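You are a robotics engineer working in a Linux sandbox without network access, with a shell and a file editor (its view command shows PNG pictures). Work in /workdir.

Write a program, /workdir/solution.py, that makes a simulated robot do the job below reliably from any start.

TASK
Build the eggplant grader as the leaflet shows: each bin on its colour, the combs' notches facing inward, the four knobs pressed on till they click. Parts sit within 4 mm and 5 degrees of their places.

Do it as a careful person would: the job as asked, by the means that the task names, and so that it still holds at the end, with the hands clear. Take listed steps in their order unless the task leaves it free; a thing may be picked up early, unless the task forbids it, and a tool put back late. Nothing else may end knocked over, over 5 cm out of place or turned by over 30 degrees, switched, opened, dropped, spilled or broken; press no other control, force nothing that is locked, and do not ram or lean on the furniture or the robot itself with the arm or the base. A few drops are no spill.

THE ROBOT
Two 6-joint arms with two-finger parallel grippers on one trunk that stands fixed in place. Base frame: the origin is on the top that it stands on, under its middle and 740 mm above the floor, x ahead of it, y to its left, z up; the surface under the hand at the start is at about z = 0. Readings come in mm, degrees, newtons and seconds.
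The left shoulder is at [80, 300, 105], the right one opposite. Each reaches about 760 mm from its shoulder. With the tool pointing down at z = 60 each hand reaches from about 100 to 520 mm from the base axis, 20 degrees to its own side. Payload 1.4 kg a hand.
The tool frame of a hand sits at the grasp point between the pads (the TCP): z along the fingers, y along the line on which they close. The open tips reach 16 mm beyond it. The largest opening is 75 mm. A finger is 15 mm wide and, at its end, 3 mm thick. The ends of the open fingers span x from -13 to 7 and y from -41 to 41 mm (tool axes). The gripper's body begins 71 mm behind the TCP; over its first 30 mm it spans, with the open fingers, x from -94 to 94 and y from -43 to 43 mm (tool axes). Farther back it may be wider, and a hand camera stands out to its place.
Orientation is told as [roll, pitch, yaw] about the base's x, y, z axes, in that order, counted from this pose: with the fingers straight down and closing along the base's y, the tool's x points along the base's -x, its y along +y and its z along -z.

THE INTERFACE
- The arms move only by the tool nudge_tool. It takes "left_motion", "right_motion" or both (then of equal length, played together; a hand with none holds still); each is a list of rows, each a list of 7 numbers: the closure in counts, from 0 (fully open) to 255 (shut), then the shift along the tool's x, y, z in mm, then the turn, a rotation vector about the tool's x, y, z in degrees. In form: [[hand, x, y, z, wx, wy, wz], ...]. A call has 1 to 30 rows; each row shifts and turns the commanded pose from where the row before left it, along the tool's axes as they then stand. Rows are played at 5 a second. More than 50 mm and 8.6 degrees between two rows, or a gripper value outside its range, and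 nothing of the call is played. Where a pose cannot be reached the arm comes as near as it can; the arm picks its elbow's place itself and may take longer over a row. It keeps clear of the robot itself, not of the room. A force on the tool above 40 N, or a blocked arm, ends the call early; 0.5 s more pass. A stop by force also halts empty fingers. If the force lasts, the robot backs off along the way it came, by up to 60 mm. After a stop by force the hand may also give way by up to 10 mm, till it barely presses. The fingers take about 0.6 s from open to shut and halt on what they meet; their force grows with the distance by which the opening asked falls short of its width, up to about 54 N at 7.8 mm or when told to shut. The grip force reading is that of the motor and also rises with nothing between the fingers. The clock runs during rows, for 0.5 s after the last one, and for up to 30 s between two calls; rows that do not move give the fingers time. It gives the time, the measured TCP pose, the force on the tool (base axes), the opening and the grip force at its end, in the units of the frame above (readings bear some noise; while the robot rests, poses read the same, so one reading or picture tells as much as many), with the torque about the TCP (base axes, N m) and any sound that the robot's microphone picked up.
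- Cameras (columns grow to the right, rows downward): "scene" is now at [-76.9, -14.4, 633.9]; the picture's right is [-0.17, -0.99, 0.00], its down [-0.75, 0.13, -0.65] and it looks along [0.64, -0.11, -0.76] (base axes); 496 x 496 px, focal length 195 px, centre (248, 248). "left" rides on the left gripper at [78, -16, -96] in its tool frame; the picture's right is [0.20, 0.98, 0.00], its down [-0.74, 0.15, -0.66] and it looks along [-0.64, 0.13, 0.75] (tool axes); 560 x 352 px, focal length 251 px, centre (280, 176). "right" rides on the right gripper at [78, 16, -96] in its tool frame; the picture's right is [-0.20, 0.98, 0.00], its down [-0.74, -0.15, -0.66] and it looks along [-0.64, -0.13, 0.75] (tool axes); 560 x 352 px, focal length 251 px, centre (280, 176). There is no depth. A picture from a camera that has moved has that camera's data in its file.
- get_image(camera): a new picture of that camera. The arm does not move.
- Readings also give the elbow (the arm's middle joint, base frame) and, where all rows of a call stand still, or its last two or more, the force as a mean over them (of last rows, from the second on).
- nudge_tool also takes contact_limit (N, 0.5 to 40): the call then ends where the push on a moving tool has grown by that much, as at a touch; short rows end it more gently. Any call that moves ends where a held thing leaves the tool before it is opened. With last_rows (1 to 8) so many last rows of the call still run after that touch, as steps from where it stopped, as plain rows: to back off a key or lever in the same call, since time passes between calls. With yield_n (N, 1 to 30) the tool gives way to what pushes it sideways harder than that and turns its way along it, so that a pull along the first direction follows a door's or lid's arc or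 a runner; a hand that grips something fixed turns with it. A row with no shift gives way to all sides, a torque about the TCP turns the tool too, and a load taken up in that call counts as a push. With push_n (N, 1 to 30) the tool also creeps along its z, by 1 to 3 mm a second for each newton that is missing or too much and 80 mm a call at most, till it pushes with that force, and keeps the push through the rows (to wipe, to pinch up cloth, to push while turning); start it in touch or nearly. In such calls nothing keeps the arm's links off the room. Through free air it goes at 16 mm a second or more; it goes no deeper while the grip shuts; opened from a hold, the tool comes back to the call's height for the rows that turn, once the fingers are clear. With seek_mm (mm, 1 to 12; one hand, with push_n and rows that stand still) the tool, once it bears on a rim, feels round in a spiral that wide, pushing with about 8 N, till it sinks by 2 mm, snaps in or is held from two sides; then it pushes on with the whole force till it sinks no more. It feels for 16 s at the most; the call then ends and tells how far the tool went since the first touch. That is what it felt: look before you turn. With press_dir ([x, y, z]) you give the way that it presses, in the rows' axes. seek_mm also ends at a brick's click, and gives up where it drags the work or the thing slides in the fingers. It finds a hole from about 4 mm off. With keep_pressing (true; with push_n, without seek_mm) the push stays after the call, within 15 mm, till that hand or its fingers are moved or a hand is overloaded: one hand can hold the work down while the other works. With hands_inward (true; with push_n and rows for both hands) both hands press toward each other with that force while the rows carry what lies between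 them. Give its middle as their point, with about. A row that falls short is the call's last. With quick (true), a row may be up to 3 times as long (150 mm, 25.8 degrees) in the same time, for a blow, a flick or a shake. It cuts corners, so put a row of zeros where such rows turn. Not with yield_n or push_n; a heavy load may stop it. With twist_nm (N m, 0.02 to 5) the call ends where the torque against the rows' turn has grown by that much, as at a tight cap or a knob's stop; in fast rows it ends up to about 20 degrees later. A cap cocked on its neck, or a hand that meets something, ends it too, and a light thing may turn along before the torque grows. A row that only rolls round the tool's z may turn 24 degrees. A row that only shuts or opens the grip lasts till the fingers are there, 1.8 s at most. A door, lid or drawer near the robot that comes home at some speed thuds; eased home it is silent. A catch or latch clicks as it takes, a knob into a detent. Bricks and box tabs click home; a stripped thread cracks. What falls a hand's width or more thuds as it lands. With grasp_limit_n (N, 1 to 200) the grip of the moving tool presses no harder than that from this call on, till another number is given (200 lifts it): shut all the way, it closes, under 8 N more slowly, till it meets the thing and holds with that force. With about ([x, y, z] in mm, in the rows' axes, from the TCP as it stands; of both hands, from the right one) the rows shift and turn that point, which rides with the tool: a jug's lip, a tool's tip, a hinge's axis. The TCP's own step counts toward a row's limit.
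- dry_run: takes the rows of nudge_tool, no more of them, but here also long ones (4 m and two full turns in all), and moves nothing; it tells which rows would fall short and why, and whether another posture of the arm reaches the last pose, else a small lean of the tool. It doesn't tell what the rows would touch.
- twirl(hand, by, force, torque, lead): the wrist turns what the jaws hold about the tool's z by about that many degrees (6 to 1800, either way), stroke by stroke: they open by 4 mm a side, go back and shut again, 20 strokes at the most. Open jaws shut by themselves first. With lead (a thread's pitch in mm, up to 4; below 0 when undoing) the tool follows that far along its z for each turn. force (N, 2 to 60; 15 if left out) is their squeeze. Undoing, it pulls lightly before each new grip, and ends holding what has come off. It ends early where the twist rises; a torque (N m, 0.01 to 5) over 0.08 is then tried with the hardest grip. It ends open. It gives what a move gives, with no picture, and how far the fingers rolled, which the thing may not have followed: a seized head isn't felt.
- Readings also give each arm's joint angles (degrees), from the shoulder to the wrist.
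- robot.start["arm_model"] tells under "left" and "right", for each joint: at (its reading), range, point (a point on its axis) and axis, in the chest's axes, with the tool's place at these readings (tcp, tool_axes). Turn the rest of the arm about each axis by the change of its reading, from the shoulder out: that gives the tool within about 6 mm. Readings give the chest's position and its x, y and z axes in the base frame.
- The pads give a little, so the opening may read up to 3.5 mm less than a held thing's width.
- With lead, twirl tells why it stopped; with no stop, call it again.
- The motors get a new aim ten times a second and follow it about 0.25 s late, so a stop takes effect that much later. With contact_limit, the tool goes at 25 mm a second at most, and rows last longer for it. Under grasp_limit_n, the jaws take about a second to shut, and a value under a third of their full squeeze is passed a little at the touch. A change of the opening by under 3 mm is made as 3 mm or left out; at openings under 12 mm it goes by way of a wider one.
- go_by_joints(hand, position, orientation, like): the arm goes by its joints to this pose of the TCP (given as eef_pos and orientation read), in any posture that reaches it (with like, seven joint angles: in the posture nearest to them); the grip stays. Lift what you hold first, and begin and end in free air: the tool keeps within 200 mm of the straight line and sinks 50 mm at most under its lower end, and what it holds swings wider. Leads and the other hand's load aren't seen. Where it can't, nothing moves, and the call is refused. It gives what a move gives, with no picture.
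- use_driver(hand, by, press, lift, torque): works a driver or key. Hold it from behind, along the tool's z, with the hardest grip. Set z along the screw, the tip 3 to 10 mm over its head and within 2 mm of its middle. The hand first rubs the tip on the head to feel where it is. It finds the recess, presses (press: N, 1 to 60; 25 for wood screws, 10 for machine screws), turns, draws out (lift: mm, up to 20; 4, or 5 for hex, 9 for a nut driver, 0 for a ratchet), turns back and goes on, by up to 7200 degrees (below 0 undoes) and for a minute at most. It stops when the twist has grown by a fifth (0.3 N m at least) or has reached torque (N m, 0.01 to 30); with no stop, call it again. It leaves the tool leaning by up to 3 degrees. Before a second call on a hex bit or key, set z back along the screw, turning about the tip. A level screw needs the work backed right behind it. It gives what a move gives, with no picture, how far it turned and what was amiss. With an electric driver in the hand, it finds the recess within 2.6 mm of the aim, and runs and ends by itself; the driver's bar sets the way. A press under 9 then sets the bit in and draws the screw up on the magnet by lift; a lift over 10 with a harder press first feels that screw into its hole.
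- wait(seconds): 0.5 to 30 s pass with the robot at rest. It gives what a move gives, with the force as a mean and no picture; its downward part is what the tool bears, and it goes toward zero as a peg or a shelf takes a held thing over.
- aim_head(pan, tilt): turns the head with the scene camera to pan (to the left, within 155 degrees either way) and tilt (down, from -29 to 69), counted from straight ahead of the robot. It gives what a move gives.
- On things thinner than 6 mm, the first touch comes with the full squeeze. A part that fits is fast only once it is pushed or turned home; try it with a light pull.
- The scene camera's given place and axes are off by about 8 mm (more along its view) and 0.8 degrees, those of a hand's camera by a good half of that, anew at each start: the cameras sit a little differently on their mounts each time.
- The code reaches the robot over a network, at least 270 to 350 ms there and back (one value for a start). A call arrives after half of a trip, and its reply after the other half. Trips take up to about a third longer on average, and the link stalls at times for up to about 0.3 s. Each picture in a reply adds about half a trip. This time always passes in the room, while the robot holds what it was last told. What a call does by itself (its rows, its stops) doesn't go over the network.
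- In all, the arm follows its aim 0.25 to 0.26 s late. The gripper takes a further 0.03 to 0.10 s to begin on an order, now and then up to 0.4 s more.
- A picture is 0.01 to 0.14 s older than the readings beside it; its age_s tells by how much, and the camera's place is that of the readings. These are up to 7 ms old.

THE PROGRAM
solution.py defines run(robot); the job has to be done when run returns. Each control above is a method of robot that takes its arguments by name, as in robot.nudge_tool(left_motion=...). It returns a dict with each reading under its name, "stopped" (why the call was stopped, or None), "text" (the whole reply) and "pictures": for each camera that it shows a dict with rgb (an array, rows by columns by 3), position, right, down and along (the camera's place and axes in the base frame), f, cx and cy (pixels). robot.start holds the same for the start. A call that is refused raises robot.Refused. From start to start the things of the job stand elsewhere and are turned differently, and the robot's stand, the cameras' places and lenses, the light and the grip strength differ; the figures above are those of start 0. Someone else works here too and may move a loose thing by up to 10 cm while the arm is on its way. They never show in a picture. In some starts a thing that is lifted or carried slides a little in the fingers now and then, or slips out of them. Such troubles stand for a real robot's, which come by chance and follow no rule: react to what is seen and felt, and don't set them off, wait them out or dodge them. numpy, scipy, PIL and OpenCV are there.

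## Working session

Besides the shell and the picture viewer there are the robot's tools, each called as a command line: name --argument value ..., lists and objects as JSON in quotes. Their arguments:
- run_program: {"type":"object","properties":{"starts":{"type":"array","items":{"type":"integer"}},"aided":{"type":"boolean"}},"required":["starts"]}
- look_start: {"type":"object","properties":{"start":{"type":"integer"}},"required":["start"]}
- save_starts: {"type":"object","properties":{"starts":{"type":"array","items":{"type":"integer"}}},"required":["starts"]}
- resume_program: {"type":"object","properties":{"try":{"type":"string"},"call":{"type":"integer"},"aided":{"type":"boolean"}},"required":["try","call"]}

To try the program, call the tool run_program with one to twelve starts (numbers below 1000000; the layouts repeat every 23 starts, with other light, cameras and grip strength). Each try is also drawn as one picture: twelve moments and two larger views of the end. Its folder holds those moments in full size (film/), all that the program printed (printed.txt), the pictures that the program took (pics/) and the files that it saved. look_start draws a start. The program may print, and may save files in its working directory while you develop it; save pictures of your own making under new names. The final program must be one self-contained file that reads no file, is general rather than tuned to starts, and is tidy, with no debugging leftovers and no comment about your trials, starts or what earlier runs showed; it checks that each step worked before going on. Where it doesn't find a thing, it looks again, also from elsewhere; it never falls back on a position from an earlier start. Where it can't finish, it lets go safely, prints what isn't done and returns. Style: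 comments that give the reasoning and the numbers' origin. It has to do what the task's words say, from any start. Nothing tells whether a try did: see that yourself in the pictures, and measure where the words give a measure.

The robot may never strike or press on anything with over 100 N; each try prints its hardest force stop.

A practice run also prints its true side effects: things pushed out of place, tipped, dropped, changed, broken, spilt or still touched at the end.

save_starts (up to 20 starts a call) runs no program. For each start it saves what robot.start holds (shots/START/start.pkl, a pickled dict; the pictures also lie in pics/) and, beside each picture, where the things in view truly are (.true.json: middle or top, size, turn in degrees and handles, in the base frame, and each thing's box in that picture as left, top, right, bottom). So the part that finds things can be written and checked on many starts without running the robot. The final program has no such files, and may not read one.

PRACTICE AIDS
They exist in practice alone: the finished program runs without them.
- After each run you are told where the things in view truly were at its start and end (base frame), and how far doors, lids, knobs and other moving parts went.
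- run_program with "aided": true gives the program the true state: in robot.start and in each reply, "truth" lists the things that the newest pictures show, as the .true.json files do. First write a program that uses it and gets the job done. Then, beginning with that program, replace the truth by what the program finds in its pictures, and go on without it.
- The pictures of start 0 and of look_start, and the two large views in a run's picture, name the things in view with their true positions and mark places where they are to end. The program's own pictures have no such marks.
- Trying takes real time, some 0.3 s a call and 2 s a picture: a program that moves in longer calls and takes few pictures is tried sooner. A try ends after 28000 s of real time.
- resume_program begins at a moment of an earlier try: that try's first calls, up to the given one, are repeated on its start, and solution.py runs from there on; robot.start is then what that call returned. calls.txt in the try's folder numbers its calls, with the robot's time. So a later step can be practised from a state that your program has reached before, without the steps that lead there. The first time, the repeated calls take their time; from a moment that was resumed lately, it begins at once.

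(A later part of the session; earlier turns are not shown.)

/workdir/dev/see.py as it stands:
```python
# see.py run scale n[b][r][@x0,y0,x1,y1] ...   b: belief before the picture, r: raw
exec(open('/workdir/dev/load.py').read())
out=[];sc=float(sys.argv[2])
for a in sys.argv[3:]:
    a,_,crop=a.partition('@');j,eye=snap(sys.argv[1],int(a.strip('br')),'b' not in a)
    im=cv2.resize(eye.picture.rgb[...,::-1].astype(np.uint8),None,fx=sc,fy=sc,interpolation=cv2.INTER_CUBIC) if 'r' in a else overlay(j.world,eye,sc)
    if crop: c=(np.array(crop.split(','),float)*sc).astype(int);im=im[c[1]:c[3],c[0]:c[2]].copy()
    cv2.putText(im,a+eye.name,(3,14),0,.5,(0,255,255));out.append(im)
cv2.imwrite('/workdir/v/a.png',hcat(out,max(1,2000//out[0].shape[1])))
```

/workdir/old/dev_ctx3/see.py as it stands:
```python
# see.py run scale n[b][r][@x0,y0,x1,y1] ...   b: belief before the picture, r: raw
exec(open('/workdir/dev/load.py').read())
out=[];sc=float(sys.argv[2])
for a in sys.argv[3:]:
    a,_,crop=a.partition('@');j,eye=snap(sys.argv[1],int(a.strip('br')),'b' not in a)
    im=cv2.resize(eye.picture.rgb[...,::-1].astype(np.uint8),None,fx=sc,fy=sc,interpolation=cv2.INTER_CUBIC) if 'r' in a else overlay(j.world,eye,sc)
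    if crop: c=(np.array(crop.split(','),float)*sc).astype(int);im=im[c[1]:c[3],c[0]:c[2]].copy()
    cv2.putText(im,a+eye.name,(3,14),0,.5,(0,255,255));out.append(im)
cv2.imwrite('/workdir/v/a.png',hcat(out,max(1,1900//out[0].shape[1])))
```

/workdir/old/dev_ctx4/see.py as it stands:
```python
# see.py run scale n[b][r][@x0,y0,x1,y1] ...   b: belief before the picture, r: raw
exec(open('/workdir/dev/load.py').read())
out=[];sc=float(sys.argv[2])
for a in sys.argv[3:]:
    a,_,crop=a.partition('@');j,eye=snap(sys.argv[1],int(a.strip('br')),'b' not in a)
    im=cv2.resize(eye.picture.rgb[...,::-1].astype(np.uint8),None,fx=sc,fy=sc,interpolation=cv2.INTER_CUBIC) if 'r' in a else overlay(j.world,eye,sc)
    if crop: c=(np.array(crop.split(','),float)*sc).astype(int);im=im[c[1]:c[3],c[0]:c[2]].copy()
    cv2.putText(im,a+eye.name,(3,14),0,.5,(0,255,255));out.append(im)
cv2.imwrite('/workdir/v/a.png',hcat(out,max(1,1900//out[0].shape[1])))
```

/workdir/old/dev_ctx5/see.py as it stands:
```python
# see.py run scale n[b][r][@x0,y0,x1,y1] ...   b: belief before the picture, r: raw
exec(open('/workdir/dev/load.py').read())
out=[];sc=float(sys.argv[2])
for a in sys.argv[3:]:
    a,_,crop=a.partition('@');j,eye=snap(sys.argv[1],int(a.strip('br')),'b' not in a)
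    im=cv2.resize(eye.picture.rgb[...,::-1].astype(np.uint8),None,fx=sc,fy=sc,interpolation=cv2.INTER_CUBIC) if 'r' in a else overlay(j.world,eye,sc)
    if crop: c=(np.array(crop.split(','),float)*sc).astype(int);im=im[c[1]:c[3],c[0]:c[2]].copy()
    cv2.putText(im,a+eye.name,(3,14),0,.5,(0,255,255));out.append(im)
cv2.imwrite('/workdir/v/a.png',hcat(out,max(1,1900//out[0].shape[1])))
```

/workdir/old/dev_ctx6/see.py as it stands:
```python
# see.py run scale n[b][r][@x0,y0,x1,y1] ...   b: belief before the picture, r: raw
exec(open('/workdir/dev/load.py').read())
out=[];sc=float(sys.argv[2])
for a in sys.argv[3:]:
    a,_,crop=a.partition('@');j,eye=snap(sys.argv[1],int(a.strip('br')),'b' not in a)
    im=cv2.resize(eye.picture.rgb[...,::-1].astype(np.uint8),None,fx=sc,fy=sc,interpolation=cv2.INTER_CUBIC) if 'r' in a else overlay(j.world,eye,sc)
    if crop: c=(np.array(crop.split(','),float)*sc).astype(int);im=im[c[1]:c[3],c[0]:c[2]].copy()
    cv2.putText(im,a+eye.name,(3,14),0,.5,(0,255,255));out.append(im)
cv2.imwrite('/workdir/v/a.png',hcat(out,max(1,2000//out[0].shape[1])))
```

```bash
cd /workdir; cat dev/p40*.py dev/p80*.py dev/p90*.py
```

```text
# ---------------------------------------------------------------------------
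# What is believed: one Kalman filter over the arms' errors and the things' poses
# ---------------------------------------------------------------------------

class Belief:
    """Mean x and covariance P.  Functions of x come with the entries that they use."""

    def __init__(self):
        self.x, self.P = np.zeros(0), np.zeros((0, 0))

    def add(self, spread):
        block = len(self.x) + np.arange(len(spread))
        self.x = np.r_[self.x, np.zeros(len(spread))]
        self.P = block_diag(self.P, np.diag(np.square(spread)))
        return block

    def loosen(self, block, spread):
        self.P[block, block] += np.square(spread)

    def fade(self, block, keep, spread):
        """Forget all but a share of what is known beyond the block's usual spread."""
        self.x[block] *= keep
        self.P[block] *= keep
        self.P[:, block] *= keep
        self.loosen(block, np.sqrt(1 - keep ** 2) * np.asarray(spread))

    def slopes(self, function, used):
        def of_used(values):
            x = self.x.copy()
            x[used] = values
            return function(x)

        A = np.zeros((len(function(self.x)), len(self.x)))
        A[:, used] = jacobian(of_used, self.x[used])
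        return A

    def covariance(self, function, used):
        A = self.slopes(function, used)
        return A @ self.P @ A.T

    def directions(self, function, used):
        """Columns D such that x + D w, with w of unit spread, covers all that function can tell."""
        A = self.slopes(function, used)
        values, vectors = np.linalg.eigh(A @ self.P @ A.T)
        return self.P @ A.T @ vectors[:, values > 1e-5] / np.sqrt(values[values > 1e-5])

    def take(self, D, w, cov):
        self.x = self.x + D @ w
        self.P = self.P - D @ (np.eye(len(w)) - cov) @ D.T

    def require(self, function, used):
        """Learn that function(x) is 0, give or take 1."""
        D = self.directions(function, used)
        w = np.zeros(D.shape[1])
        for _ in range(3):
            J = jacobian(lambda v: function(self.x + D @ v), w)
            H = J.T @ J + np.eye(len(w))
            w = w - np.linalg.solve(H, J.T @ function(self.x + D @ w) + w)
        self.take(D, w, np.linalg.inv(H))


def spread(across, up, tilt, yaw):
    """Spreads of a pose (mm, degrees) for a parent whose z is up."""
    return np.array([across, across, up, tilt, tilt, yaw], float)


def difference(A, B):
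    """Shift and turn from pose B to pose A, along the axes that both are given in."""
    return np.r_[A[:3, 3] - B[:3, 3], rotvec(A[:3, :3] @ B[:3, :3].T)]


class Thing:
    """Something whose pose is believed relative to its parent: a thing, a hand, or the table (None)."""

    def __init__(self, belief, name, shape, grain=4.0, period=180.0):
        self.belief, self.name, self.shape = belief, name, shape
        self.grain, self.period = grain, period      # step of a search for it; its yaw's period
        self.block = belief.add(np.zeros(6))
        self.parent = self.anchor = None
        self.give = np.zeros(6)                      # how far it may move at a light touch
        self.seen = False                            # whether the newest picture showed it there
        self.missed = False                          # whether a picture showed that it is not there
        self.confirmed = False                       # whether a hand's camera has shown it there
        self.viewpoints = []                         # from where it was seen lately, in its axes

    def found(self):
        return self.anchor is not None and (not isinstance(self.parent, Thing) or self.parent.found())

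    def forget(self):
        self.parent = self.anchor = None
        self.confirmed = self.missed = False

    def root(self):
        """What it lies on, or that lies on, down to the table."""
        return self.parent.root() if isinstance(self.parent, Thing) else self

    def relative(self, x=None):
        v = (self.belief.x if x is None else x)[self.block]
        return pose(self.anchor[:3, 3] + v[:3], turn(v[3:]) @ self.anchor[:3, :3])

    def pose(self, x=None):
        return self.parent.pose(x) @ self.relative(x) if self.parent else self.relative(x)

    def used(self):
        return np.r_[self.block, self.parent.used()] if self.parent else self.block

    def put(self, parent, T, unsure):
        self.parent, self.anchor, self.viewpoints = parent, T, []
        self.belief.fade(self.block, 0.0, unsure)

    def attach(self, parent, turned=np.eye(4)):
        """Change the parent (and the own axes, for ones that look alike), keeping what is known."""
        def relative(x):
            return (inv(parent.pose(x)) if parent else np.eye(4)) @ self.pose(x) @ turned

        belief, anchor = self.belief, relative(self.belief.x)
        F = np.eye(len(belief.x))
        F[self.block] = belief.slopes(lambda x: difference(relative(x), anchor), uses(self, parent))
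        belief.P = F @ belief.P @ F.T
        belief.x[self.block] = 0
        self.parent, self.anchor, self.viewpoints = parent, anchor, []

    def loosen(self, unsure):
        """It may have moved by that much along its parent's axes.  In a hand it turns about the pinch."""
        moves = np.diag(unsure).astype(float)
        if isinstance(self.parent, Arm):
            moves[3:, :3] = np.cross(np.radians(moves[3:, 3:]), self.relative()[:3, 3] - PINCH * UP)
        self.belief.P[np.ix_(self.block, self.block)] += moves.T @ moves

    def rests_at(self, place, play):
        """Learn that it has sunk into a place on its parent, where it has so many mm of play."""
        def off(x):
            T = self.relative(x)
            return np.r_[(T - place)[:3, 3] / [play, play, 0.15], (T - place)[2, :2] / np.radians(0.1)]

        if self.relative()[:2, 1] @ place[:2, 1] < 0:          # one end looks like the other
            place = place @ flat(0, 0, 180)
        self.belief.require(off, self.block)


def uses(*owners):
    return np.unique(np.concatenate([owner.used() for owner in owners if owner]))


class Head:
    """The scene camera."""

    name = "scene"

    def __init__(self, belief, start):
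        self.belief = belief
        self.picture = Picture(start["pictures"]["scene"])
        self.mount = belief.add([6, 6, 9, 0.8, 0.8, 0.8])          # as the interface tells
        self.play = belief.add(np.zeros(6))
        self.trunk = belief.add([6, 6, 0, 0, 0, 2.5])              # the arms' frame is a little off the head's

    def note_picture(self, picture):
        self.picture = picture

    def camera(self, x=None):
        x = self.belief.x if x is None else x
        return twist(x[self.trunk]) @ self.picture.camera @ twist(x[self.mount] + x[self.play])

    def used(self):
        return np.r_[self.mount, self.play, self.trunk]

    def shake(self, share=1.0):
        self.belief.fade(self.play, 0.0, share * np.array([1, 1, 1, 0.2, 0.2, 0.2]))


# ---------------------------------------------------------------------------
# Getting about, and finding out where everything is
# ---------------------------------------------------------------------------

def resting(arm):
    return np.abs(arm.joints() - REST).max() < 4


class Scout:
    """Moves the arms through free air and looks for things."""

    def __init__(self, world, planner):
        self.world, self.planner = world, planner

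    def floor(self):
        """Height up to which things may stand that are not yet found, or that someone has moved."""
        return max([35.0] + [t.shape.high[2] + 10 for t in self.world.things if not t.found()])

    def travel(self, arm, goal):
        other = self.world.other(arm)
        for _ in range(4):
            corners = self.planner.route(arm, goal, self.floor())
            if corners is None:
                aside = None if other.held or resting(other) else self.planner.route(other, REST, self.floor())
                if aside is None:
                    raise Mishap(f"no free way for the {arm.name} arm")
                other.run_through(aside)
            elif arm.run_through(corners):
                return
        raise Mishap(f"the {arm.name} arm is blocked")

    def rest(self, arm):
        if not resting(arm):
            self.travel(arm, REST)

    def swing(self, outward):
        """Swing the resting arms outward by so many degrees; they are too high up to meet anything."""
        for arm, side in zip(self.world.arms, (1, -1)):
            arm.run_through([np.r_[side * outward, REST[1:]]])

    def visit(self, arm, views):
        """Go to the first of these views that there is a way to; false if there is none."""
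        for q in views[:4]:
            with suppress(Mishap):
                self.travel(arm, q)
                return True
        return False

    def find_missing(self, eye, least):
        """Search the eye's picture for all that is not yet found; true if nothing is missing then."""
        world = self.world
        for thing in world.things:
            if not thing.parent and not thing.found():
                world.find(eye, thing, least=least)
        return len(world.known()) == len(world.things)

    def overview(self, least):
        """Look over the table with the scene camera, with the arms swung this way and that."""
        world = self.world
        for arm in world.arms:
            self.rest(arm)
        for outward in (65, -25, 30):
            self.swing(outward)
            world.look(world.head)
            if self.find_missing(world.head, least):
                break
        self.swing(0)

    def tune(self, arm, base):
        """Learn how the camera sits on the hand, and from looks at the base how the arm errs."""
        world, planner = self.world, self.planner
        for opening in (FULL_OPENING, 15, 45):
            arm.open_to(opening)
            world.sight_fingers(arm)
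        good = 0
        for _ in range(6):
            # At first the hand may be some centimetres from where it is read.
            target, floor = base.pose()[:3, 3], max(self.floor(), 110 if good else 150)
            if good:
                views = planner.views(arm, target, (300, 420), floor=floor)
                views = views[np.argsort(-np.linalg.norm(views[:8] - arm.joints(), axis=1))]
            else:
                views = planner.best_views(arm, [target], (300, 420), base, [((0, 0, 0), None)], floor=floor)
            if self.visit(arm, views):
                world.snap(arm)
                good += world.align(arm, base) > GOOD_SHARE
            if good == 3:
                return self.rest(arm)
        raise Mishap(f"the {arm.name} hand's camera does not show the base")

    def nearest_first(self, point):
        return sorted(self.world.arms, key=lambda arm: np.linalg.norm(ARM_AXIS[arm.name] - point))

    def look_at(self, point, thing=None, arms=None):
        """Take a picture of a point on the table, or a thing there, from close by.  Gives the arm used."""
        for arm in arms or self.nearest_first(point):
            self.rest(self.world.other(arm))
            floor = max(self.floor(), 60)
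            if thing:
                ends = [(end, None) for end in (thing.shape.low, thing.shape.high)]
                views = self.planner.best_views(arm, [point], (200, 340), thing, ends, floor=floor)
            else:
                views = sorted(self.planner.views(arm, point, (200, 340), floor=floor)[:12],
                               key=lambda q: np.linalg.norm((fk(arm.name, q) @ arm.lens())[:2, 3] - point[:2]))
            if self.visit(arm, views):
                self.world.look(arm)
                return arm
        return None

    def confirm(self, thing):
        """Check from close by what was found from afar; forget it if it is not there."""
        world = self.world
        for _ in range(2):
            family = world.family(thing)
            main = family[len(family) // 2]
            arm = self.look_at(apply(main.pose(), (main.shape.low + main.shape.high) / 2), main)
            if not arm:
                continue
            for other in world.known():
                if not other.parent and not other.confirmed:
                    other.confirmed = world.verify(arm, other)
            self.find_missing(arm, 0.7)
            if thing.confirmed:
                return
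        thing.forget()

    def find_again(self, thing):
        """Look for a thing that is not where it was: first around that place, then everywhere."""
        if thing.root().missed:
            thing = thing.root()
        place = thing.pose()[:3, 3] * [1, 1, 0]
        thing.forget()
        for arm in self.nearest_first(place):
            if self.look_at(place, arms=[arm]) and self.find_missing(arm, 0.62):
                break
        else:
            self.overview(0.6)
        self.survey()

    def survey(self):
        """Find everything that is not yet found, and confirm it.  The longer that takes, the less will do."""
        world = self.world
        spots = [np.array([x, y, 0.0]) for y in (-480, 330, -220, 60) for x in (200, 480)]
        searches = 0
        for _ in range(3 * len(spots) + len(world.things)):
            doubtful = [t for t in world.known() if not t.parent and not t.confirmed]
            if doubtful:
                self.confirm(doubtful[0])
                continue
            if len(world.known()) == len(world.things):
                return
            searches += 1
            least = max(0.7 - 0.012 * searches, 0.52)
            if searches % 5 == 0:
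                self.overview(least - 0.05)
            else:
                spots = spots[1:] + spots[:1]
                arm = self.look_at(spots[-1])
                if arm:
                    self.find_missing(arm, least)
        raise Mishap("not found: " + ", ".join(t.name for t in world.things if not t.found()))


# ---------------------------------------------------------------------------
# The job
# ---------------------------------------------------------------------------

class Job:
    def __init__(self, robot):
        self.world = world = World(robot)
        self.planner = Planner(world)
        self.scout = Scout(world, self.planner)
        self.fitter = Fitter(world, self.planner, self.scout)

        def part(name, shape, grips, colour=None, **search):
            thing = world.add(name, shape, **search)
            thing.grips, thing.colour = grips, colour
            return thing

        # Big things come first: what is found is masked in the search for the rest.
        self.leaflet = world.add("leaflet", leaflet_shape(), grain=6, period=360)
        self.base = world.add("base", base_shape(), grain=6, period=360)
        self.base.give = spread(0.6, 0, 0, 0.2)
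        grips = bin_grips(bin_shape("red"))
        self.bins = [part(f"{colour} bin", bin_shape(colour), grips, colour, grain=5) for colour in CELLS]
        holder = world.add("comb holder", holder_shape(), period=360)
        self.combs = []
        for colour, T in (("green", flat(-27, 0, 0, HOLDER_FLOOR)), ("white", flat(27, 0, 180, HOLDER_FLOOR))):
            shape = comb_shape(colour)
            self.combs.append(part(f"{colour} comb", shape, comb_grips(shape, colour), colour))
            self.combs[-1].put(holder, T, [0.8, 2, 0.2, 0.2, 0.3, 0.4])
            self.combs[-1].give = np.array([0.4, 0.4, 0.05, 0.05, 1.2, 0.2])       # it rocks in its slot
        rack = world.add("rod rest", rack_shape(), grain=3)
        grips = rod_grips(rod_shape())
        self.rods = [part("rod", rod_shape(), grips, grain=3) for _ in RACK_SLOTS]
        for rod, x in zip(self.rods, RACK_SLOTS):
            rod.put(rack, pose((x, 0, RACK_HEIGHT)), [0.4, 1, 0.2, 0.1, 0.1, 0.2])
        grips = keeper_grips(keeper_shape())
        self.keepers = [part("keeper bar", keeper_shape(), grips, grain=3.5) for _ in range(2)]
        grips = knob_grips(knob_shape())
        self.knobs = [part("knob", knob_shape(), grips, grain=2.5, period=1) for _ in range(4)]

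    def prepare(self):
        world, scout = self.world, self.scout
        for arm in world.arms:             # straight up and back from the table
            arm.run_through([REST])
        scout.overview(0.65)
        for thing in (self.leaflet, self.base):
            if not thing.found():
                raise Mishap(f"the {thing.name} is not to be seen")
            thing.confirmed = True
        for arm in world.arms:
            scout.tune(arm, self.base)
        world.look(world.head)
        scout.survey()

    def build(self):
        for step in (self.fit_bins, self.fit_combs, self.fit_rods, self.fit_keepers, self.fit_knobs):
            step()

    def fit_bins(self):
        """From the far end on: each is held by the wall that faces the cells still empty."""
        base = self.base
        store = np.mean([part.pose()[:3, 3] for part in self.bins], 0)
        for part in self.bins[::1 if apply(inv(base.pose()), store)[0] > 0 else -1]:
            ends = [((0, y, 0), base) for y in (-BIN_FOOT[1], BIN_FOOT[1])]
            seat = Seat(base, flat(CELLS[part.colour], 0, 0, BOARD), RIB_HEIGHT, ends, (2.5, 2.5), lift=BIN_HEIGHT + 15)
            self.fitter.install(part, seat)

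    def fit_combs(self):
        for part, side in zip(self.combs, (-1, 1)):
            T = flat(side * SLOT, 0, 90 + 90 * side, BOARD)
            ends = [((0, y, 0), self.base) for y in (-90, 90)]
            self.fitter.install(part, Seat(self.base, T, RAIL_TOP - BOARD, ends, (1.0, 3.0), 2.5))

    def fit_rods(self):
        self.fill([RodSeat(self.base, self.combs, number) for number in range(4)], self.rods)

    def fit_keepers(self):
        self.fill([Seat(comb, pose(COMB_TOP[comb.colour] * UP), PIN_LENGTH, [((0, y, 0), comb) for y in (-PIN, PIN)])
                   for comb in self.combs], self.keepers)

    def fit_knobs(self):
        self.fill([Seat(comb, pose((0, y, COMB_TOP[comb.colour] + KEEPER_HEIGHT)), PIN_LENGTH - KEEPER_HEIGHT,
                        [((0, 0, 0), comb)], clicks=True) for comb in self.combs for y in (-PIN, PIN)], self.knobs)

    def fill(self, seats, parts):
        """Put parts that are all alike into seats, the pair that is easiest to reach first."""
        seats, parts = list(seats), list(parts)
        while seats:
            ease = np.array([[self.planner.ease(part, part.pose(), seat) for seat in seats] for part in parts])
            rows, columns = linear_sum_assignment(np.minimum(ease, 20))
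            k = ease[rows, columns].argmin()
            self.fitter.install(parts.pop(rows[k]), seats.pop(columns[k]))
```

```bash
cd /workdir; cat dev/debug.py dev/x_all.py dev/load.py dev/ed.py lg.sh st.sh; cat dev/replay.py
```

```text
# ===== development only =====
import pickle, time, os, traceback
np.set_printoptions(precision=1, suppress=True, linewidth=200)
exec(open('/workdir/dev/draw.py').read())
DBG = dict(n=0, calls=0, t0=time.time(), pics=0)
def log(*a):
    print('[%d p%d %.0fs]' % (DBG['calls'], DBG['n'], time.time() - DBG['t0']), *a, file=DBG.setdefault('f', open('log.txt', 'a')), flush=True)
def state(w):
    own = w.things + w.arms
    return dict(x=w.belief.x.copy(), P=w.belief.P.copy(),
                things=[(own.index(t.parent) if t.parent else None, t.anchor, t.confirmed, t.missed) for t in w.things], viewpoints=[list(t.viewpoints) for t in w.things], at_work=[own.index(t) for t in w.at_work],
                arms=[dict({k: np.copy(getattr(a, k)) for k in ('read', 'moments', 'lead', 'lag', 'command', 'given_mount')}, lift=a.lift, lifting=a.lifting, held_width=a.held_width, width=a.width, closure=a.closure,
                           command_known=a.command_known, held=own.index(a.held) if a.held else None) for a in w.arms], head=w.head.picture.camera)
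def set_state(w, s):
    own = w.things + w.arms
    w.belief.x, w.belief.P = s['x'].copy(), s['P'].copy()
    for t, (p, a, c, m) in zip(w.things, s['things']):
        t.parent, t.anchor, t.confirmed, t.missed = (None if p is None else own[p]), a, c, m
    for t, v in zip(w.things, s.get('viewpoints', [[]] * 99)): t.viewpoints = list(v)
    w.at_work = [own[i] for i in s.get('at_work', [])]
    for a, d in zip(w.arms, s['arms']):
        for k, v in d.items(): setattr(a, k, v)
        a.held = None if d['held'] is None else own[d['held']]
    w.head.picture.camera = s['head']
def begin(robot, resume=None):
    '''resume: (run folder name, calls)'''
    spy = Spy(robot)
    if resume:
        d = '/workdir/runs/' + resume[0]
        spy.start = pickle.load(open(d + '/start.pkl' if os.path.exists(d + '/start.pkl') else '/workdir/shots/%s/start.pkl' % d.split('start')[1], 'rb'))
    pickle.dump({k: v for k, v in spy.start.items()}, open('start.pkl', 'wb'))
    job = Job(spy)
    if resume:
        f = d + ('/after_%03d.pkl' % resume[1] if len(resume) == 2 else '/snap/%03d_after.pkl' % resume[2])
        set_state(job.world, pickle.load(open(f, 'rb'))); DBG['calls'] = resume[1]
    pickle.dump(state(job.world), open('first.pkl', 'wb')); DBG['world'] = job.world
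    return job
def checkpoint(w):
    pickle.dump(state(w), open('after_%03d.pkl' % DBG['calls'], 'wb'))
class Spy:
    def __init__(s, r): s.r = r; s.start = r.start; s.Refused = r.Refused
    def __getattr__(s, name):
        def call(**k):
            DBG['calls'] += 1
            r = getattr(s.r, name)(**k); DBG['last'] = r
            if r.get('stopped') or 'out of reach' in r['text'] or 'heard' in r['text']: log('CALL', name, r.get('stopped'), ' | '.join(l for l in r['text'].split('\n') if not l.startswith(('left_', 'right_', 'chest', 'head', 't:', 'left j', 'right j')))[:400])
            return r
        return call
def wrap_method(cls, name, after=None, before=None):
    f = getattr(cls, name)
    def g(self, *a, **k):
        if before: before(self, *a, **k)
        r = f(self, *a, **k)
        if after: after(self, r, *a, **k)
        return r
    setattr(cls, name, g)
def _snap(w, r, eye):
    DBG['n'] += 1
    os.makedirs('snap', exist_ok=True)
    d = DBG['last']['pictures'][eye.name]
    pickle.dump(dict(state=state(w), eye=eye.name, pic=d, calls=DBG['calls'], truth=DBG['last'].get('truth')), open('snap/%03d.pkl' % DBG['n'], 'wb'))
def _after(w, eye):
    pickle.dump(state(w), open('snap/%03d_after.pkl' % DBG['n'], 'wb'))
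def short(t): return t.name.replace(' ', '')[:7]
TRUE_NAME = {'bin': 'size bin', 'comb': ('tall comb', 'short comb'), 'rod': 'grading rod', 'bar': 'keeper bar', 'knob': 'push knob'}
def versus(w, part, truth):
    '''true middle in the base's axes, estimate minus truth'''
    if isinstance(truth, dict): truth = truth.get('things')
    for t in truth or []:
        if t['name'] == 'grader base': DBG['base'] = t
    if not truth or 'base' not in DBG or not part.found(): return ''
    B = flat(*DBG['base']['centre'][:2], DBG['base']['yaw']); mine = inv(w.things[1].pose()) @ part.pose()
    mid = apply(mine, (part.shape.low + part.shape.high) / 2)
    c = [(np.linalg.norm(apply(inv(B), t['centre']) - mid), i) for i, t in enumerate(truth) if t['name'] in TRUE_NAME[part.name.split()[-1]]]
    if not c or min(c)[0] > 40: return ''
    t = truth[min(c)[1]]; true = apply(inv(B), t['centre'])
    zs = apply(mine, part.shape.hull())[:, 2]
    return 'TRUE %s z%s tilt %s | est-true %s z %.1f %.1f' % (true, t['foot_top_z'], t['tilt'], mid - true, zs.min(), zs.max())
def _study(w, r, eye):
    for a in w.arms:
        if a.held: DBG['part'] = a.held
    v = versus(w, DBG['part'], DBG['last'].get('truth')) if 'part' in DBG else ''
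    if v: log('        ', v)
    _after(w, eye); log('  look', eye.name, ' '.join(short(t) for t in w.things if t.seen), 'MISSED ' + ' '.join(short(t) for t in w.things if t.missed) if any(t.missed for t in w.things) else '')
def _find(w, r, eye, t, *a, **k):
    _after(w, eye)
    if r: log('  found', t.name, eye.name, '%.2f' % r, t.pose()[:3, 3], '%.0f' % yaw_of(t.pose()))
if not globals().get('OFFLINE'):
    wrap_method(World, 'snap', _snap)
    wrap_method(World, 'study', _study)
    wrap_method(World, 'find', _find)
    wrap_method(World, 'sight_fingers', lambda w, r, arm: (_after(w, arm), log('  fingers', arm.name, r, w.belief.x[arm.mount])))
    wrap_method(World, 'align', lambda w, r, eye, t: (_after(w, eye), log('  align', eye.name, '%.2f' % r, w.belief.x[eye.offset], t.pose()[:3, 3])))
    wrap_method(World, 'verify', lambda w, r, eye, t: r and (_after(w, eye), log('  confirmed', t.name, t.pose()[:3, 3], '%.0f' % yaw_of(t.pose()))))
    wrap_method(Planner, 'route', lambda p, r, arm, goal, *a: log('  route', arm.name, None if r is None else len(r), fk(arm.name, goal)[:3, 3]))
    wrap_method(Mishap, '__init__', lambda e, r, *a: log('MISHAP', *a))
def tool_info(T):
    return 'lean %.0f' % np.degrees(np.arccos(-T[2, 2]))
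def _go(a, r, T, **k):
    d = difference(a.pose(), T)
    log('    go', a.name, r, 'err', d, 'F', a.force, 'w %.1f' % a.width)
def _ends_in(s, r, T):
    log('   ENDS IN', r, s.miss(T).ravel())
if not globals().get('OFFLINE'):
    wrap_method(Fitter, 'install', before=lambda f, part, seat: log('INSTALL', part.name, part.pose()[:3, 3], '->', seat.pose()[:3, 3]))
    wrap_method(Planner, 'move', lambda p, r, part, seat, *a: log(' move', None if not r else '%s cost %.1f %s %s grasp %s %s' % (r.arm.name, r.cost, 'direct' if r.seat is seat else 'via %s' % r.seat.T[:2, 3], tool_info(part.pose() @ r.grasp), apply(r.grasp, PINCH * UP), tool_info(r.seat.pose() @ r.alike @ r.grasp))))
    wrap_method(Arm, 'go', _go)
    wrap_method(Seat, 'ends_in', _ends_in)
    wrap_method(Fitter, '_hover', lambda f, r, part, arm, seat, end, miss, eye: log('   hover', end, 'aim', miss[end], 'is', seat.miss(part.pose()).ravel()))
    wrap_method(Fitter, '_take_hold', before=lambda f, arm, part, move: log('  held width %.1f' % arm.width, untwist(inv(arm.pose()) @ part.pose() @ move.grasp)))
    wrap_method(Fitter, 'sits', lambda f, r, part, seat: log(' SITS', part.name, r, seat.miss(part.pose()).ravel()))
    wrap_method(Fitter, 'install', lambda f, r, part, seat: pickle.dump(state(f.world), open('after_%03d.pkl' % DBG['calls'], 'wb')))
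# ----- event recorder: everything that changes the belief, so that runs can be replayed offline
EVENTS = []
def _ref(w, v):
    own = w.things + w.arms + [w.head, w]
    for i, o in enumerate(own):
        if v is o: return ('@', i)
    if isinstance(v, Move): return ('@move', _ref(w, v.arm), v.grasp, v.alike)
    if isinstance(v, list) and v and isinstance(v[0], Thing): return ('@list', [_ref(w, t) for t in v])
    if isinstance(v, dict): return {k: x for k, x in v.items() if k not in ('pictures', 'truth', 'text')}
    if isinstance(v, Fitter): return ('@fitter',)
    return v
def _deref(job, v):
    w = job.world
    if isinstance(v, tuple) and v and isinstance(v[0], str):
        if v[0] == '@': return (w.things + w.arms + [w.head, w])[v[1]]
        if v[0] == '@move': return Move(0, _deref(job, v[1]), v[2], v[3], None)
        if v[0] == '@list': return [_deref(job, t) for t in v[1]]
        if v[0] == '@fitter': return job.fitter
    return v
def record(cls, name):
    f = getattr(cls, name)
    def g(self, *a, **k):
        w = DBG.get('world')
        if w and not DBG.get('depth'):
            EVENTS.append(dict(name=name, args=[_ref(w, v) for v in (self,) + a], kw={n: _ref(w, v) for n, v in k.items()}, calls=DBG['calls'], n=DBG['n'],
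                               held=[_ref(w, x.held) for x in w.arms], at_work=[_ref(w, t) for t in w.at_work],
                               found=[t.anchor is not None for t in w.things], confirmed=[t.confirmed for t in w.things]))
        DBG['depth'] = DBG.get('depth', 0) + 1
        try: return f(self, *a, **k)
        finally: DBG['depth'] -= 1
    setattr(cls, name, g)
if not globals().get('OFFLINE'):
    for c, names in ((World, 'note snap study find verify align sight_fingers'), (Fitter, '_take_hold'), (Thing, 'put attach loosen rests_at forget')):
        for name in names.split(): record(c, name)
def save_events():
    pickle.dump(EVENTS, open('events.pkl', 'wb'))
RESUME = None
def run(robot):
    job = begin(robot, RESUME)
    log('T0', time.time())
    try:
        if not RESUME:
            job.prepare()
            checkpoint(job.world)
        else:
            install, fill = job.fitter.install, job.fill
            def seated(part, seat):
                return part.parent is seat.parent and min(np.abs(seat.miss(part.pose() @ T)).max() for T in (np.eye(4), HALF_TURN)) < 4
            def fill_rest(seats, parts):
                seats, parts = list(seats), list(parts)
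                for seat in list(seats):
                    for part in parts:
                        if seated(part, seat): seats.remove(seat); parts.remove(part); break
                fill(seats, parts)
            job.fitter.install, job.fill = lambda part, seat: seated(part, seat) or install(part, seat), fill_rest
        job.build()
        for arm in job.world.arms: job.scout.rest(arm)
        print('DONE', end=' ')
    except Exception:
        print(traceback.format_exc()[-300:]); log(traceback.format_exc())
    save_events()
    print('calls', DBG['calls'], 'pics', DBG['n'], 'clicks', job.world.clicks, '%.0fs' % (time.time() - DBG['t0']))
import glob,pickle,json,sys,time
for f in sorted(glob.glob('/workdir/dev/p[0-9]*.py')): exec(compile(open(f).read(),f,'exec'))
OFFLINE=True;exec(open('/workdir/dev/debug.py').read())
np.set_printoptions(precision=2,suppress=True,linewidth=190)
class Fake:
    class Refused(Exception): pass
    def __init__(s,n): s.start=pickle.load(open(f'/workdir/shots/{n}/start.pkl','rb'))
def truth(n):
    out={}
    for c in ('scene','left','right'):
        for t in json.load(open(f'/workdir/shots/{n}/pics/000_{c}.true.json'))['things']: out[t['name'],tuple(t['centre'])]=t
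    return list(out.values())
def run_dir(r): return glob.glob('/workdir/runs/%03d_start%s'%(int(str(r).split('_')[0]),str(r).split('_')[1] if '_' in str(r) else '*'))[0] if not str(r).startswith('/') else r
_J={}
def snap(r,n,after=True):
    """job, eye as they were at picture n of run r"""
    d=run_dir(r);s=pickle.load(open(d+'/snap/%03d.pkl'%n,'rb'))
    if 'j' not in _J: _J['j']=Job(Fake(0))
    j=_J['j'];w=j.world
    f=d+'/snap/%03d_after.pkl'%n
    st=pickle.load(open(f,'rb')) if after and os.path.exists(f) else s['state']
    eye=w.head if s['eye']=='scene' else w.arms[HANDS.index(s['eye'])];eye.picture=Picture(s['pic']);set_state(w,st)
    return j,eye
def sub(f, a, b, n=1):
    f = f if '/' in f else __import__('glob').glob('/workdir/dev/%s*.py' % f)[0]
    s = open(f).read()
    assert s.count(a) >= 1, (f, a)
    open(f, 'w').write(s.replace(a, b) if n == 0 else s.replace(a, b, n))
def cut(f, start, end, new):
    f = __import__('glob').glob('/workdir/dev/%s*.py' % f)[0]
    s = open(f).read(); a = s.index(start); b = s.index(end, a) if end else len(s)
    open(f, 'w').write(s[:a] + new + s[b:])
#!/bin/bash
# lg.sh run from-pattern [max lines] : compact log
f=$(ls -d /workdir/runs/$(printf %03d ${1%%_*})_start${2})/log.txt; shift; shift
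sed -n "/${1:-.}/,\$p" $f | grep -Ev "${3:-look|route}" | sed -E 's/ +/ /g; s/\[ /[/g; s/ \]/]/g; s/ [0-9]+s\]/]/; s/True //' | cut -c1-${4:-150} | head -${2:-100}
#!/bin/bash
# st.sh RUN : mishaps and odd calls of every start of a run
for d in /workdir/runs/$(printf %03d $1)_start*; do echo "== ${d##*/} $(tail -1 $d/printed.txt | cut -c1-80)"; grep -E "MISHAP|CALL|Error|False \[|MISSED" $d/log.txt | grep -v "heard: snap$" | sed -E 's/ +/ /g; s/ [0-9]+s\]/]/; s/look (left|right|scene) .* MISSED/MISSED/' | awk '{k=$0; sub(/^\[[^]]*\]/,"",k); if (k!=p) print; p=k}' | cut -c1-${3:-170} | head -${2:-12}; done
# python3 dev/replay.py RUN from_snap to_snap [-v] : replay the belief's events with the present code; errors of the part at work
exec(open('/workdir/dev/load.py').read())
DRAWN = []
def error_of(w, part, truth):
    v = versus(w, part, truth)
    return None if not v else np.array(v.split('est-true')[1].split(']')[0].strip(' [').split(), float)
def replay(r, first, last, show=None):
    d = run_dir(r); ev = pickle.load(open(d + '/events.pkl', 'rb')); j, eye = snap(r, first); w = j.world
    k = max(i for i, e in enumerate(ev) if e['n'] == first and e['name'] in ('study', 'find', 'verify', 'align') or e['n'] < first) + 1
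    part = None; out = []
    for n in range(1, 6): versus(w, w.things[2], pickle.load(open(d + '/snap/%03d.pkl' % n, 'rb'))['truth'])
    for e in ev[k:]:
        if e['n'] > last or e['n'] == last and e['name'] == 'snap': break
        args = [_deref(j, v) for v in e['args']]; kw = {n: _deref(j, v) for n, v in e['kw'].items()}
        for a, h in zip(w.arms, e['held']): a.held = _deref(j, h)
        w.at_work = [_deref(j, t) for t in e['at_work']]
        if e['name'] == 'snap':
            s = pickle.load(open(d + '/snap/%03d.pkl' % (e['n'] + 1), 'rb')); args[1].note_picture(Picture(s['pic'])); continue
        if e['name'] == 'note': args[1] = dict(args[1], text='')
        if e['name'] == 'loosen' and np.array_equal(args[1], [1, .1, 1, .2, 1, .2]) and 'PIVOT' in globals():
            args[0].loosen(PIVOT); continue
        getattr(args[0], e['name'])(*args[1:], **kw)
        for a in sys.argv:
            if e['name'] == 'study' and a.startswith('-d%d@' % e['n']):
                *c, sc = np.array(a.split('@')[1].split(','), float); c = (np.array(c) * sc).astype(int)
                DRAWN.append(overlay(w, args[1], sc)[c[1]:c[3], c[0]:c[2]]); cv2.imwrite('/workdir/v/a.png', hcat(DRAWN, max(1, 1900 // DRAWN[0].shape[1])))
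        if e['name'] == 'study' and w.at_work:
            part = w.at_work[0]; err = error_of(w, part, s['truth'])
            if err is not None and (part.parent in w.arms or part.root() is j.base):
                out.append((e['n'], part.name, err))
                if show: print(e['n'], args[1].name[0], part.name, err, 'ends z', apply(part.pose(), [(0, part.shape.low[1], 0), (0, part.shape.high[1], 0)])[:, 2], 'MISSED' * part.missed)
    return out
def summary(out):
    for name in dict.fromkeys(n.split()[-1] for _, n, _ in out):
        E = np.array([e for _, n, e in out if n.split()[-1] == name])
        print('  %-5s n%3d mean %s rms %s max %s' % (name, len(E), E.mean(0), np.sqrt((E ** 2).mean(0)), np.abs(E).max(0)))
if __name__ == '__main__' and sys.argv[0].endswith('replay.py'):
    summary(replay(sys.argv[1], int(sys.argv[2]), int(sys.argv[3]), '-v' in sys.argv))
```

```bash
cd /workdir; ./lg.sh 025 6 "." 70 "XXXX" 220 | cut -c1-220 | sed -n 1,5p; grep -n "PLAN\|MOVE" runs/025_start6/log.txt | head -20 | cut -c1-250
```

```text
ls: cannot access '/workdir/runs/021_start6': No such file or directory
sed: can't read /log.txt: No such file or directory
```

```bash
cd /workdir; ./lg.sh 25 6 "INSTALL" 95 "route|    go " 190
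```

```text
[53 p19] INSTALL yellow bin [240.8 -437.8 0.] -> [300.6 -17.3 11.9]
[53 p19] move right cost 0.0 direct lean 8 grasp [-26.4 0. 30.] lean 8
[57 p20] look right leaflet base yellowb orangeb knob knob knob 
[59 p21] look right leaflet base yellowb orangeb knob knob knob 
[63 p21] held width 2.2 [-0.2 0. 0.3 0.1 0. -0.2]
[65 p22] TRUE [327. -61.7 50.] z[29.0, 71.0] tilt 1 | est-true [1.6 -0.9 0.1] z 29.8 70.4
[65 p22] look right leaflet base yellowb orangeb redbin knob knob knob 
[67 p23] TRUE [-91. -0.4 78.] z[56.0, 99.0] tilt 1 | est-true [-0.2 -0.7 -0.1] z 57.2 98.6
[67 p23] look right leaflet base yellowb bluebin combhol whiteco rod rod rod knob knob 
[69 p24] TRUE [-91. -1.4 43.] z[22.0, 63.0] tilt 1 | est-true [-0.1 -0.7 -0.3] z 22.5 63.0
[69 p24] look right leaflet base yellowb bluebin combhol whiteco rod rod rod knob knob 
[71 p25] TRUE [-92. 0.6 40.] z[20.0, 61.0] tilt 1 | est-true [0.2 -0.6 0.5] z 20.0 60.9
[71 p25] look right leaflet base yellowb bluebin combhol whiteco rod rod rod knob 
[71 p25] hover 0 aim [0. 0. 7.] is [-0.4 0.2 8.1 -1. 0.2 8.9]
[73 p26] TRUE [-91. 1.6 33.] z[12.0, 53.0] tilt 1 | est-true [0.2 -0.5 -0.1] z 12.6 53.1
[73 p26] look right leaflet base yellowb bluebin combhol whiteco rod rod rod knob 
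[73 p26] ENDS IN 2 [0.1 1.1 0.7 0.6 1.1 1.]
[78 p27] TRUE [-91. 1.6 32.] z[12.0, 52.0] tilt 0 | est-true [0.1 -0.9 0.8] z 12.4 53.2
[78 p27] look right leaflet base yellowb bluebin combhol whiteco rod rod rod knob knob 
[79 p27] SITS yellow bin [-0. 1.8 0.1 0.3 1.8 0.1]
[79 p27] INSTALL orange bin [203.3 -329.5 0.] -> [300.1 -77.3 11.9]
[79 p27] move right cost 2.0 direct lean 2 grasp [10. -73.8 30.] lean 2
[82 p28] TRUE [-91. 1.6 32.] z[12.0, 52.0] tilt 0 | est-true [0. 0.3 0.1] z 12.1 52.1
[82 p28] look right base orangeb redbin bluebin knob 
[84 p29] TRUE [-91. 1.6 32.] z[12.0, 52.0] tilt 0 | est-true [0. 0.3 0.1] z 12.1 52.1
[84 p29] look right base orangeb redbin knob 
[87 p29] held width 2.2 [0.2 -0. -0.5 0.1 -0.2 0.]
[89 p30] TRUE [221.3 -96.9 49.] z[28.0, 70.0] tilt 1 | est-true [0.2 -1. -0.1] z 27.6 70.3
[89 p30] look right base redbin bluebin knob 
[92 p31] TRUE [-30. -2.5 95.] z[74.0, 116.0] tilt 1 | est-true [-0.3 0.8 -0.5] z 73.9 115.2
[92 p31] look right leaflet base orangeb rod rod 
[94 p32] TRUE [-32. -2.4 46.] z[25.0, 67.0] tilt 1 | est-true [-0.5 1.2 -0.9] z 24.7 65.6
[94 p32] look right leaflet base yellowb orangeb rod rod 
[96 p33] TRUE [-30. -1.5 40.] z[19.0, 60.0] tilt 0 | est-true [-0.7 0.4 -1.] z 18.9 59.0
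[96 p33] look right leaflet base orangeb rod rod 
[96 p33] hover 0 aim [0. 0. 7.] is [-0.4 -1. 7. -0.3 -1. 7.]
[98 p34] TRUE [-30. -1.5 34.] z[14.0, 54.0] tilt 0 | est-true [2.5 -0.8 1.8] z 13.8 57.9
[98 p34] look right leaflet base yellowb orangeb rod rod knob 
[98 p34] ENDS IN 0 [3.8 -2.7 5.6 1.6 -2.8 2.1]
[103 p35] TRUE [-32. 0.6 37.] z[15.0, 59.0] tilt 2 | est-true [2.9 -1.5 2.4] z 19.0 59.7
[103 p35] look right leaflet base orangeb rod rod 
[112 p36] TRUE [-32. 0.6 36.] z[14.0, 59.0] tilt 2 | est-true [3.1 -1.2 2.6] z 18.4 58.8
[112 p36] look right leaflet base orangeb rod 
[112 p36] hover 0 aim [0. 0. 7.] is [1.5 -0.6 6.6 1.7 -0.6 6.6]
[114 p37] TRUE [-32. 0.6 35.] z[12.0, 57.0] tilt 2 | est-true [2.7 -1.1 1.7] z 16.5 56.8
[114 p37] look right leaflet base yellowb orangeb rod rod 
[114 p37] ENDS IN 0 [1.3 -0.5 4.6 1. -0.5 4.8]
[129 p38] TRUE [-31. 0.5 37.] z[14.0, 59.0] tilt 2 | est-true [1.5 -1.4 1.7] z 18.3 59.1
[129 p38] look right leaflet base orangeb rod rod 
[137 p39] TRUE [-31. 0.5 37.] z[14.0, 59.0] tilt 2 | est-true [1.4 -1.4 1.7] z 18.2 59.3
[137 p39] look right leaflet base orangeb rod rod 
[137 p39] hover 0 aim [-0.5 0.2 7.] is [1.2 -0.9 6.9 1. -0.9 6.6]
[139 p40] TRUE [-31. 0.5 35.] z[12.0, 57.0] tilt 2 | est-true [1.4 -1.6 1.7] z 16.4 57.1
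[139 p40] look right leaflet base yellowb orangeb rod rod 
[139 p40] ENDS IN 0 [1.1 -1.1 4.8 0.8 -1.1 4.7]
[163 p40] hover 0 aim [-0.8 0.5 7.] is [1.1 -0.6 7.3 1.1 -0.6 6.7]
[165 p41] TRUE [-31. -0.5 34.] z[12.0, 57.0] tilt 2 | est-true [1.5 -0.8 2.4] z 15.8 57.0
[165 p41] look right leaflet base yellowb orangeb rod rod 
[165 p41] ENDS IN 0 [1.1 -1.3 4.7 1.1 -1.3 4.2]
[181 p42] TRUE [-32. 0.6 36.] z[14.0, 59.0] tilt 2 | est-true [2. -1.4 2.6] z 17.9 59.3
[181 p42] look right leaflet base orangeb rod rod 
[189 p42] hover 0 aim [-1. 0.8 7.] is [1.2 -0.3 6.9 1.3 -0.3 6.3]
[191 p43] TRUE [-31. 0.5 34.] z[12.0, 57.0] tilt 2 | est-true [1.5 -1.7 2.3] z 15.9 56.8
[191 p43] look right leaflet base yellowb orangeb rod 
[191 p43] ENDS IN 0 [1. -1.2 4.6 1. -1.2 4.1]
[215 p43] hover 0 aim [-1. 1. 7.] is [1.3 -0. 7.2 1. -0. 6.5]
[217 p44] TRUE [-31. 0.5 35.] z[12.0, 57.0] tilt 2 | est-true [1.8 -1.6 1.7] z 16.3 57.0
[217 p44] look right leaflet base yellowb orangeb rod 
[217 p44] ENDS IN 0 [0.9 -1. 4.8 1.7 -1. 4.6]
[241 p45] TRUE [-32. 0.6 36.] z[14.0, 59.0] tilt 2 | est-true [2.1 -1.1 2.4] z 17.8 59.0
[241 p45] look right leaflet base orangeb rod rod 
[241 p45] hover 0 aim [-1.2 1. 7.] is [1.1 -0.5 6.6 0.4 -0.5 6.2]
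[243 p46] TRUE [-31. 0.5 34.] z[12.0, 57.0] tilt 2 | est-true [1.6 -1.2 2.3] z 16.1 56.5
[243 p46] look right leaflet base yellowb orangeb rod 
[243 p46] ENDS IN 0 [0.9 -0.7 4.4 1.1 -0.7 4.2]
[265 p47] TRUE [-31. 1.5 36.] z[14.0, 59.0] tilt 2 | est-true [1.3 -1.9 2.6] z 17.9 59.3
[265 p47] look right leaflet base orangeb rod 
[267 p47] hover 0 aim [-1.2 1.2 7.] is [1.5 0.1 6.8 1.9 0.1 6.2]
[269 p48] TRUE [-31. 0.5 35.] z[12.0, 57.0] tilt 2 | est-true [1.6 -1.1 1.4] z 15.9 56.9
[269 p48] look right leaflet base yellowb orangeb rod 
[269 p48] ENDS IN 0 [1.1 -0.5 4.5 1.3 -0.5 4.3]
[293 p48] hover 0 aim [-1.5 1.2 7.] is [0.9 -0. 7.2 0.9 -0.1 6.5]
[295 p49] TRUE [-32. 0. 34.] z[12.0, 57.0] tilt 2 | est-true [2.3 -1. 2.2] z 15.6 56.8
[295 p49] look right leaflet base yellowb orangeb rod rod 
[295 p49] ENDS IN 0 [1. -1. 4.5 0.8 -1. 4.]
[298 p50] TRUE [-46. -3. 94.] z[71.0, 116.0] tilt 2 | est-true [2.6 -1.3 1.9] z 74.1 117.8
[298 p50] look right leaflet base orangeb whiteco rodrest rod rod rod rod 
[300 p51] TRUE [-56. 2. 74.] z[48.0, 100.0] tilt 6 | est-true [2.6 -0.8 1.7] z 50.6 100.9
[300 p51] look right leaflet base orangeb whiteco rod rod rod rod knob 
[324 p51] hover 0 aim [0. 0. 7.] is [-23.3 7.5 40.4 -24.6 7.3 47.7]
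[326 p52] TRUE [-54. 7. 76.] z[47.0, 105.0] tilt 8 | est-true [1.1 -1.2 0.5] z 48.5 104.5
[326 p52] look right leaflet base yellowb orangeb whiteco rodrest rod rod rod knob 
[326 p52] ENDS IN 0 [-24.4 7.3 40.2 -25.5 7.1 49.2]
[350 p52] hover 0 aim [0. 0. 7.] is [-23.8 10.5 41.3 -24.1 10.3 50.]
[352 p53] TRUE [-54. 11. 76.] z[47.0, 106.0] tilt 9 | est-true [1.7 -1.7 0.7] z 48.3 105.1
```

```bash
cd /workdir; python3 dev/see.py 25_6 1.5 33 34 35 50b 51 52 && echo ok; ./lg.sh 25 6 "hover 0 aim .0. 0. 7.. is .-0.4 -1" 24 "route" 170
```

```text
ok
[96 p33] hover 0 aim [0. 0. 7.] is [-0.4 -1. 7. -0.3 -1. 7.]
[97 p33] go right err [-0.7 -0.1 0.5 0.3 -0. -0.] F [-0.3 -0.1 0.2] w 2.1
[98 p34] TRUE [-30. -1.5 34.] z[14.0, 54.0] tilt 0 | est-true [2.5 -0.8 1.8] z 13.8 57.9
[98 p34] look right leaflet base yellowb orangeb rod rod knob 
[98 p34] ENDS IN 0 [3.8 -2.7 5.6 1.6 -2.8 2.1]
[99 p34] go right err [-1.8 -1.5 -1. -0.2 0.5 0.1] F [-0.2 -1.5 -0.8] w 2.1
[100 p34] go right err [-0.9 -1.4 0.2 -0.3 0.2 0.2] F [-0.1 -0.9 -0.6] w 2.1
[101 p34] go right err [-0.2 -1.1 0.5 -0.2 -0.1 -0.2] F [0.2 -0.4 -0.1] w 2.1
[102 p34] go right err [-0.2 -1. 0.2 -0.3 -0.1 0.1] F [-0.5 -0.1 0.9] w 2.1
[103 p35] TRUE [-32. 0.6 37.] z[15.0, 59.0] tilt 2 | est-true [2.9 -1.5 2.4] z 19.0 59.7
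[103 p35] look right leaflet base orangeb rod rod 
[104 p35] go right err [-0.5 -1.9 0.6 -0.3 0.2 0.2] F [0.2 -0.5 -0.3] w 2.1
[105 p35] go right err [-0.5 -1.9 -0. -0.3 0.2 0.2] F [-0.7 -1. -0.2] w 2.1
[106 p35] go right err [-0.2 -1.7 -0.3 -0.4 -0.1 0.1] F [0. -1.5 -0.2] w 2.1
[107 p35] go right err [-0. -1.8 -0.3 -0.3 -0.1 0.1] F [0.2 -0.9 -0.4] w 2.1
[108 p35] go right err [-0.2 -1.6 -0.4 -0.3 0. -0.] F [-0.1 -1.7 -1.3] w 2.1
[109 p35] go right err [-0.4 -1.4 -0.3 -0.4 -0.1 -0.2] F [0.1 -1.4 -0.1] w 2.1
[110 p35] go right err [0.4 -1.6 -0.4 -0.3 0.1 0.1] F [-0.6 -2.4 -1.1] w 2.1
[111 p35] go right err [-0.2 -1.3 -0.3 -0.3 -0. -0.1] F [0.7 -2.1 -1.1] w 2.1
[112 p36] TRUE [-32. 0.6 36.] z[14.0, 59.0] tilt 2 | est-true [3.1 -1.2 2.6] z 18.4 58.8
[112 p36] look right leaflet base orangeb rod 
[112 p36] hover 0 aim [0. 0. 7.] is [1.5 -0.6 6.6 1.7 -0.6 6.6]
[113 p36] go right err [-0.3 -1.7 4. -0.2 0.1 0.1] F [-1.2 -1.2 5.2] w 2.1
[114 p37] TRUE [-32. 0.6 35.] z[12.0, 57.0] tilt 2 | est-true [2.7 -1.1 1.7] z 16.5 56.8
```

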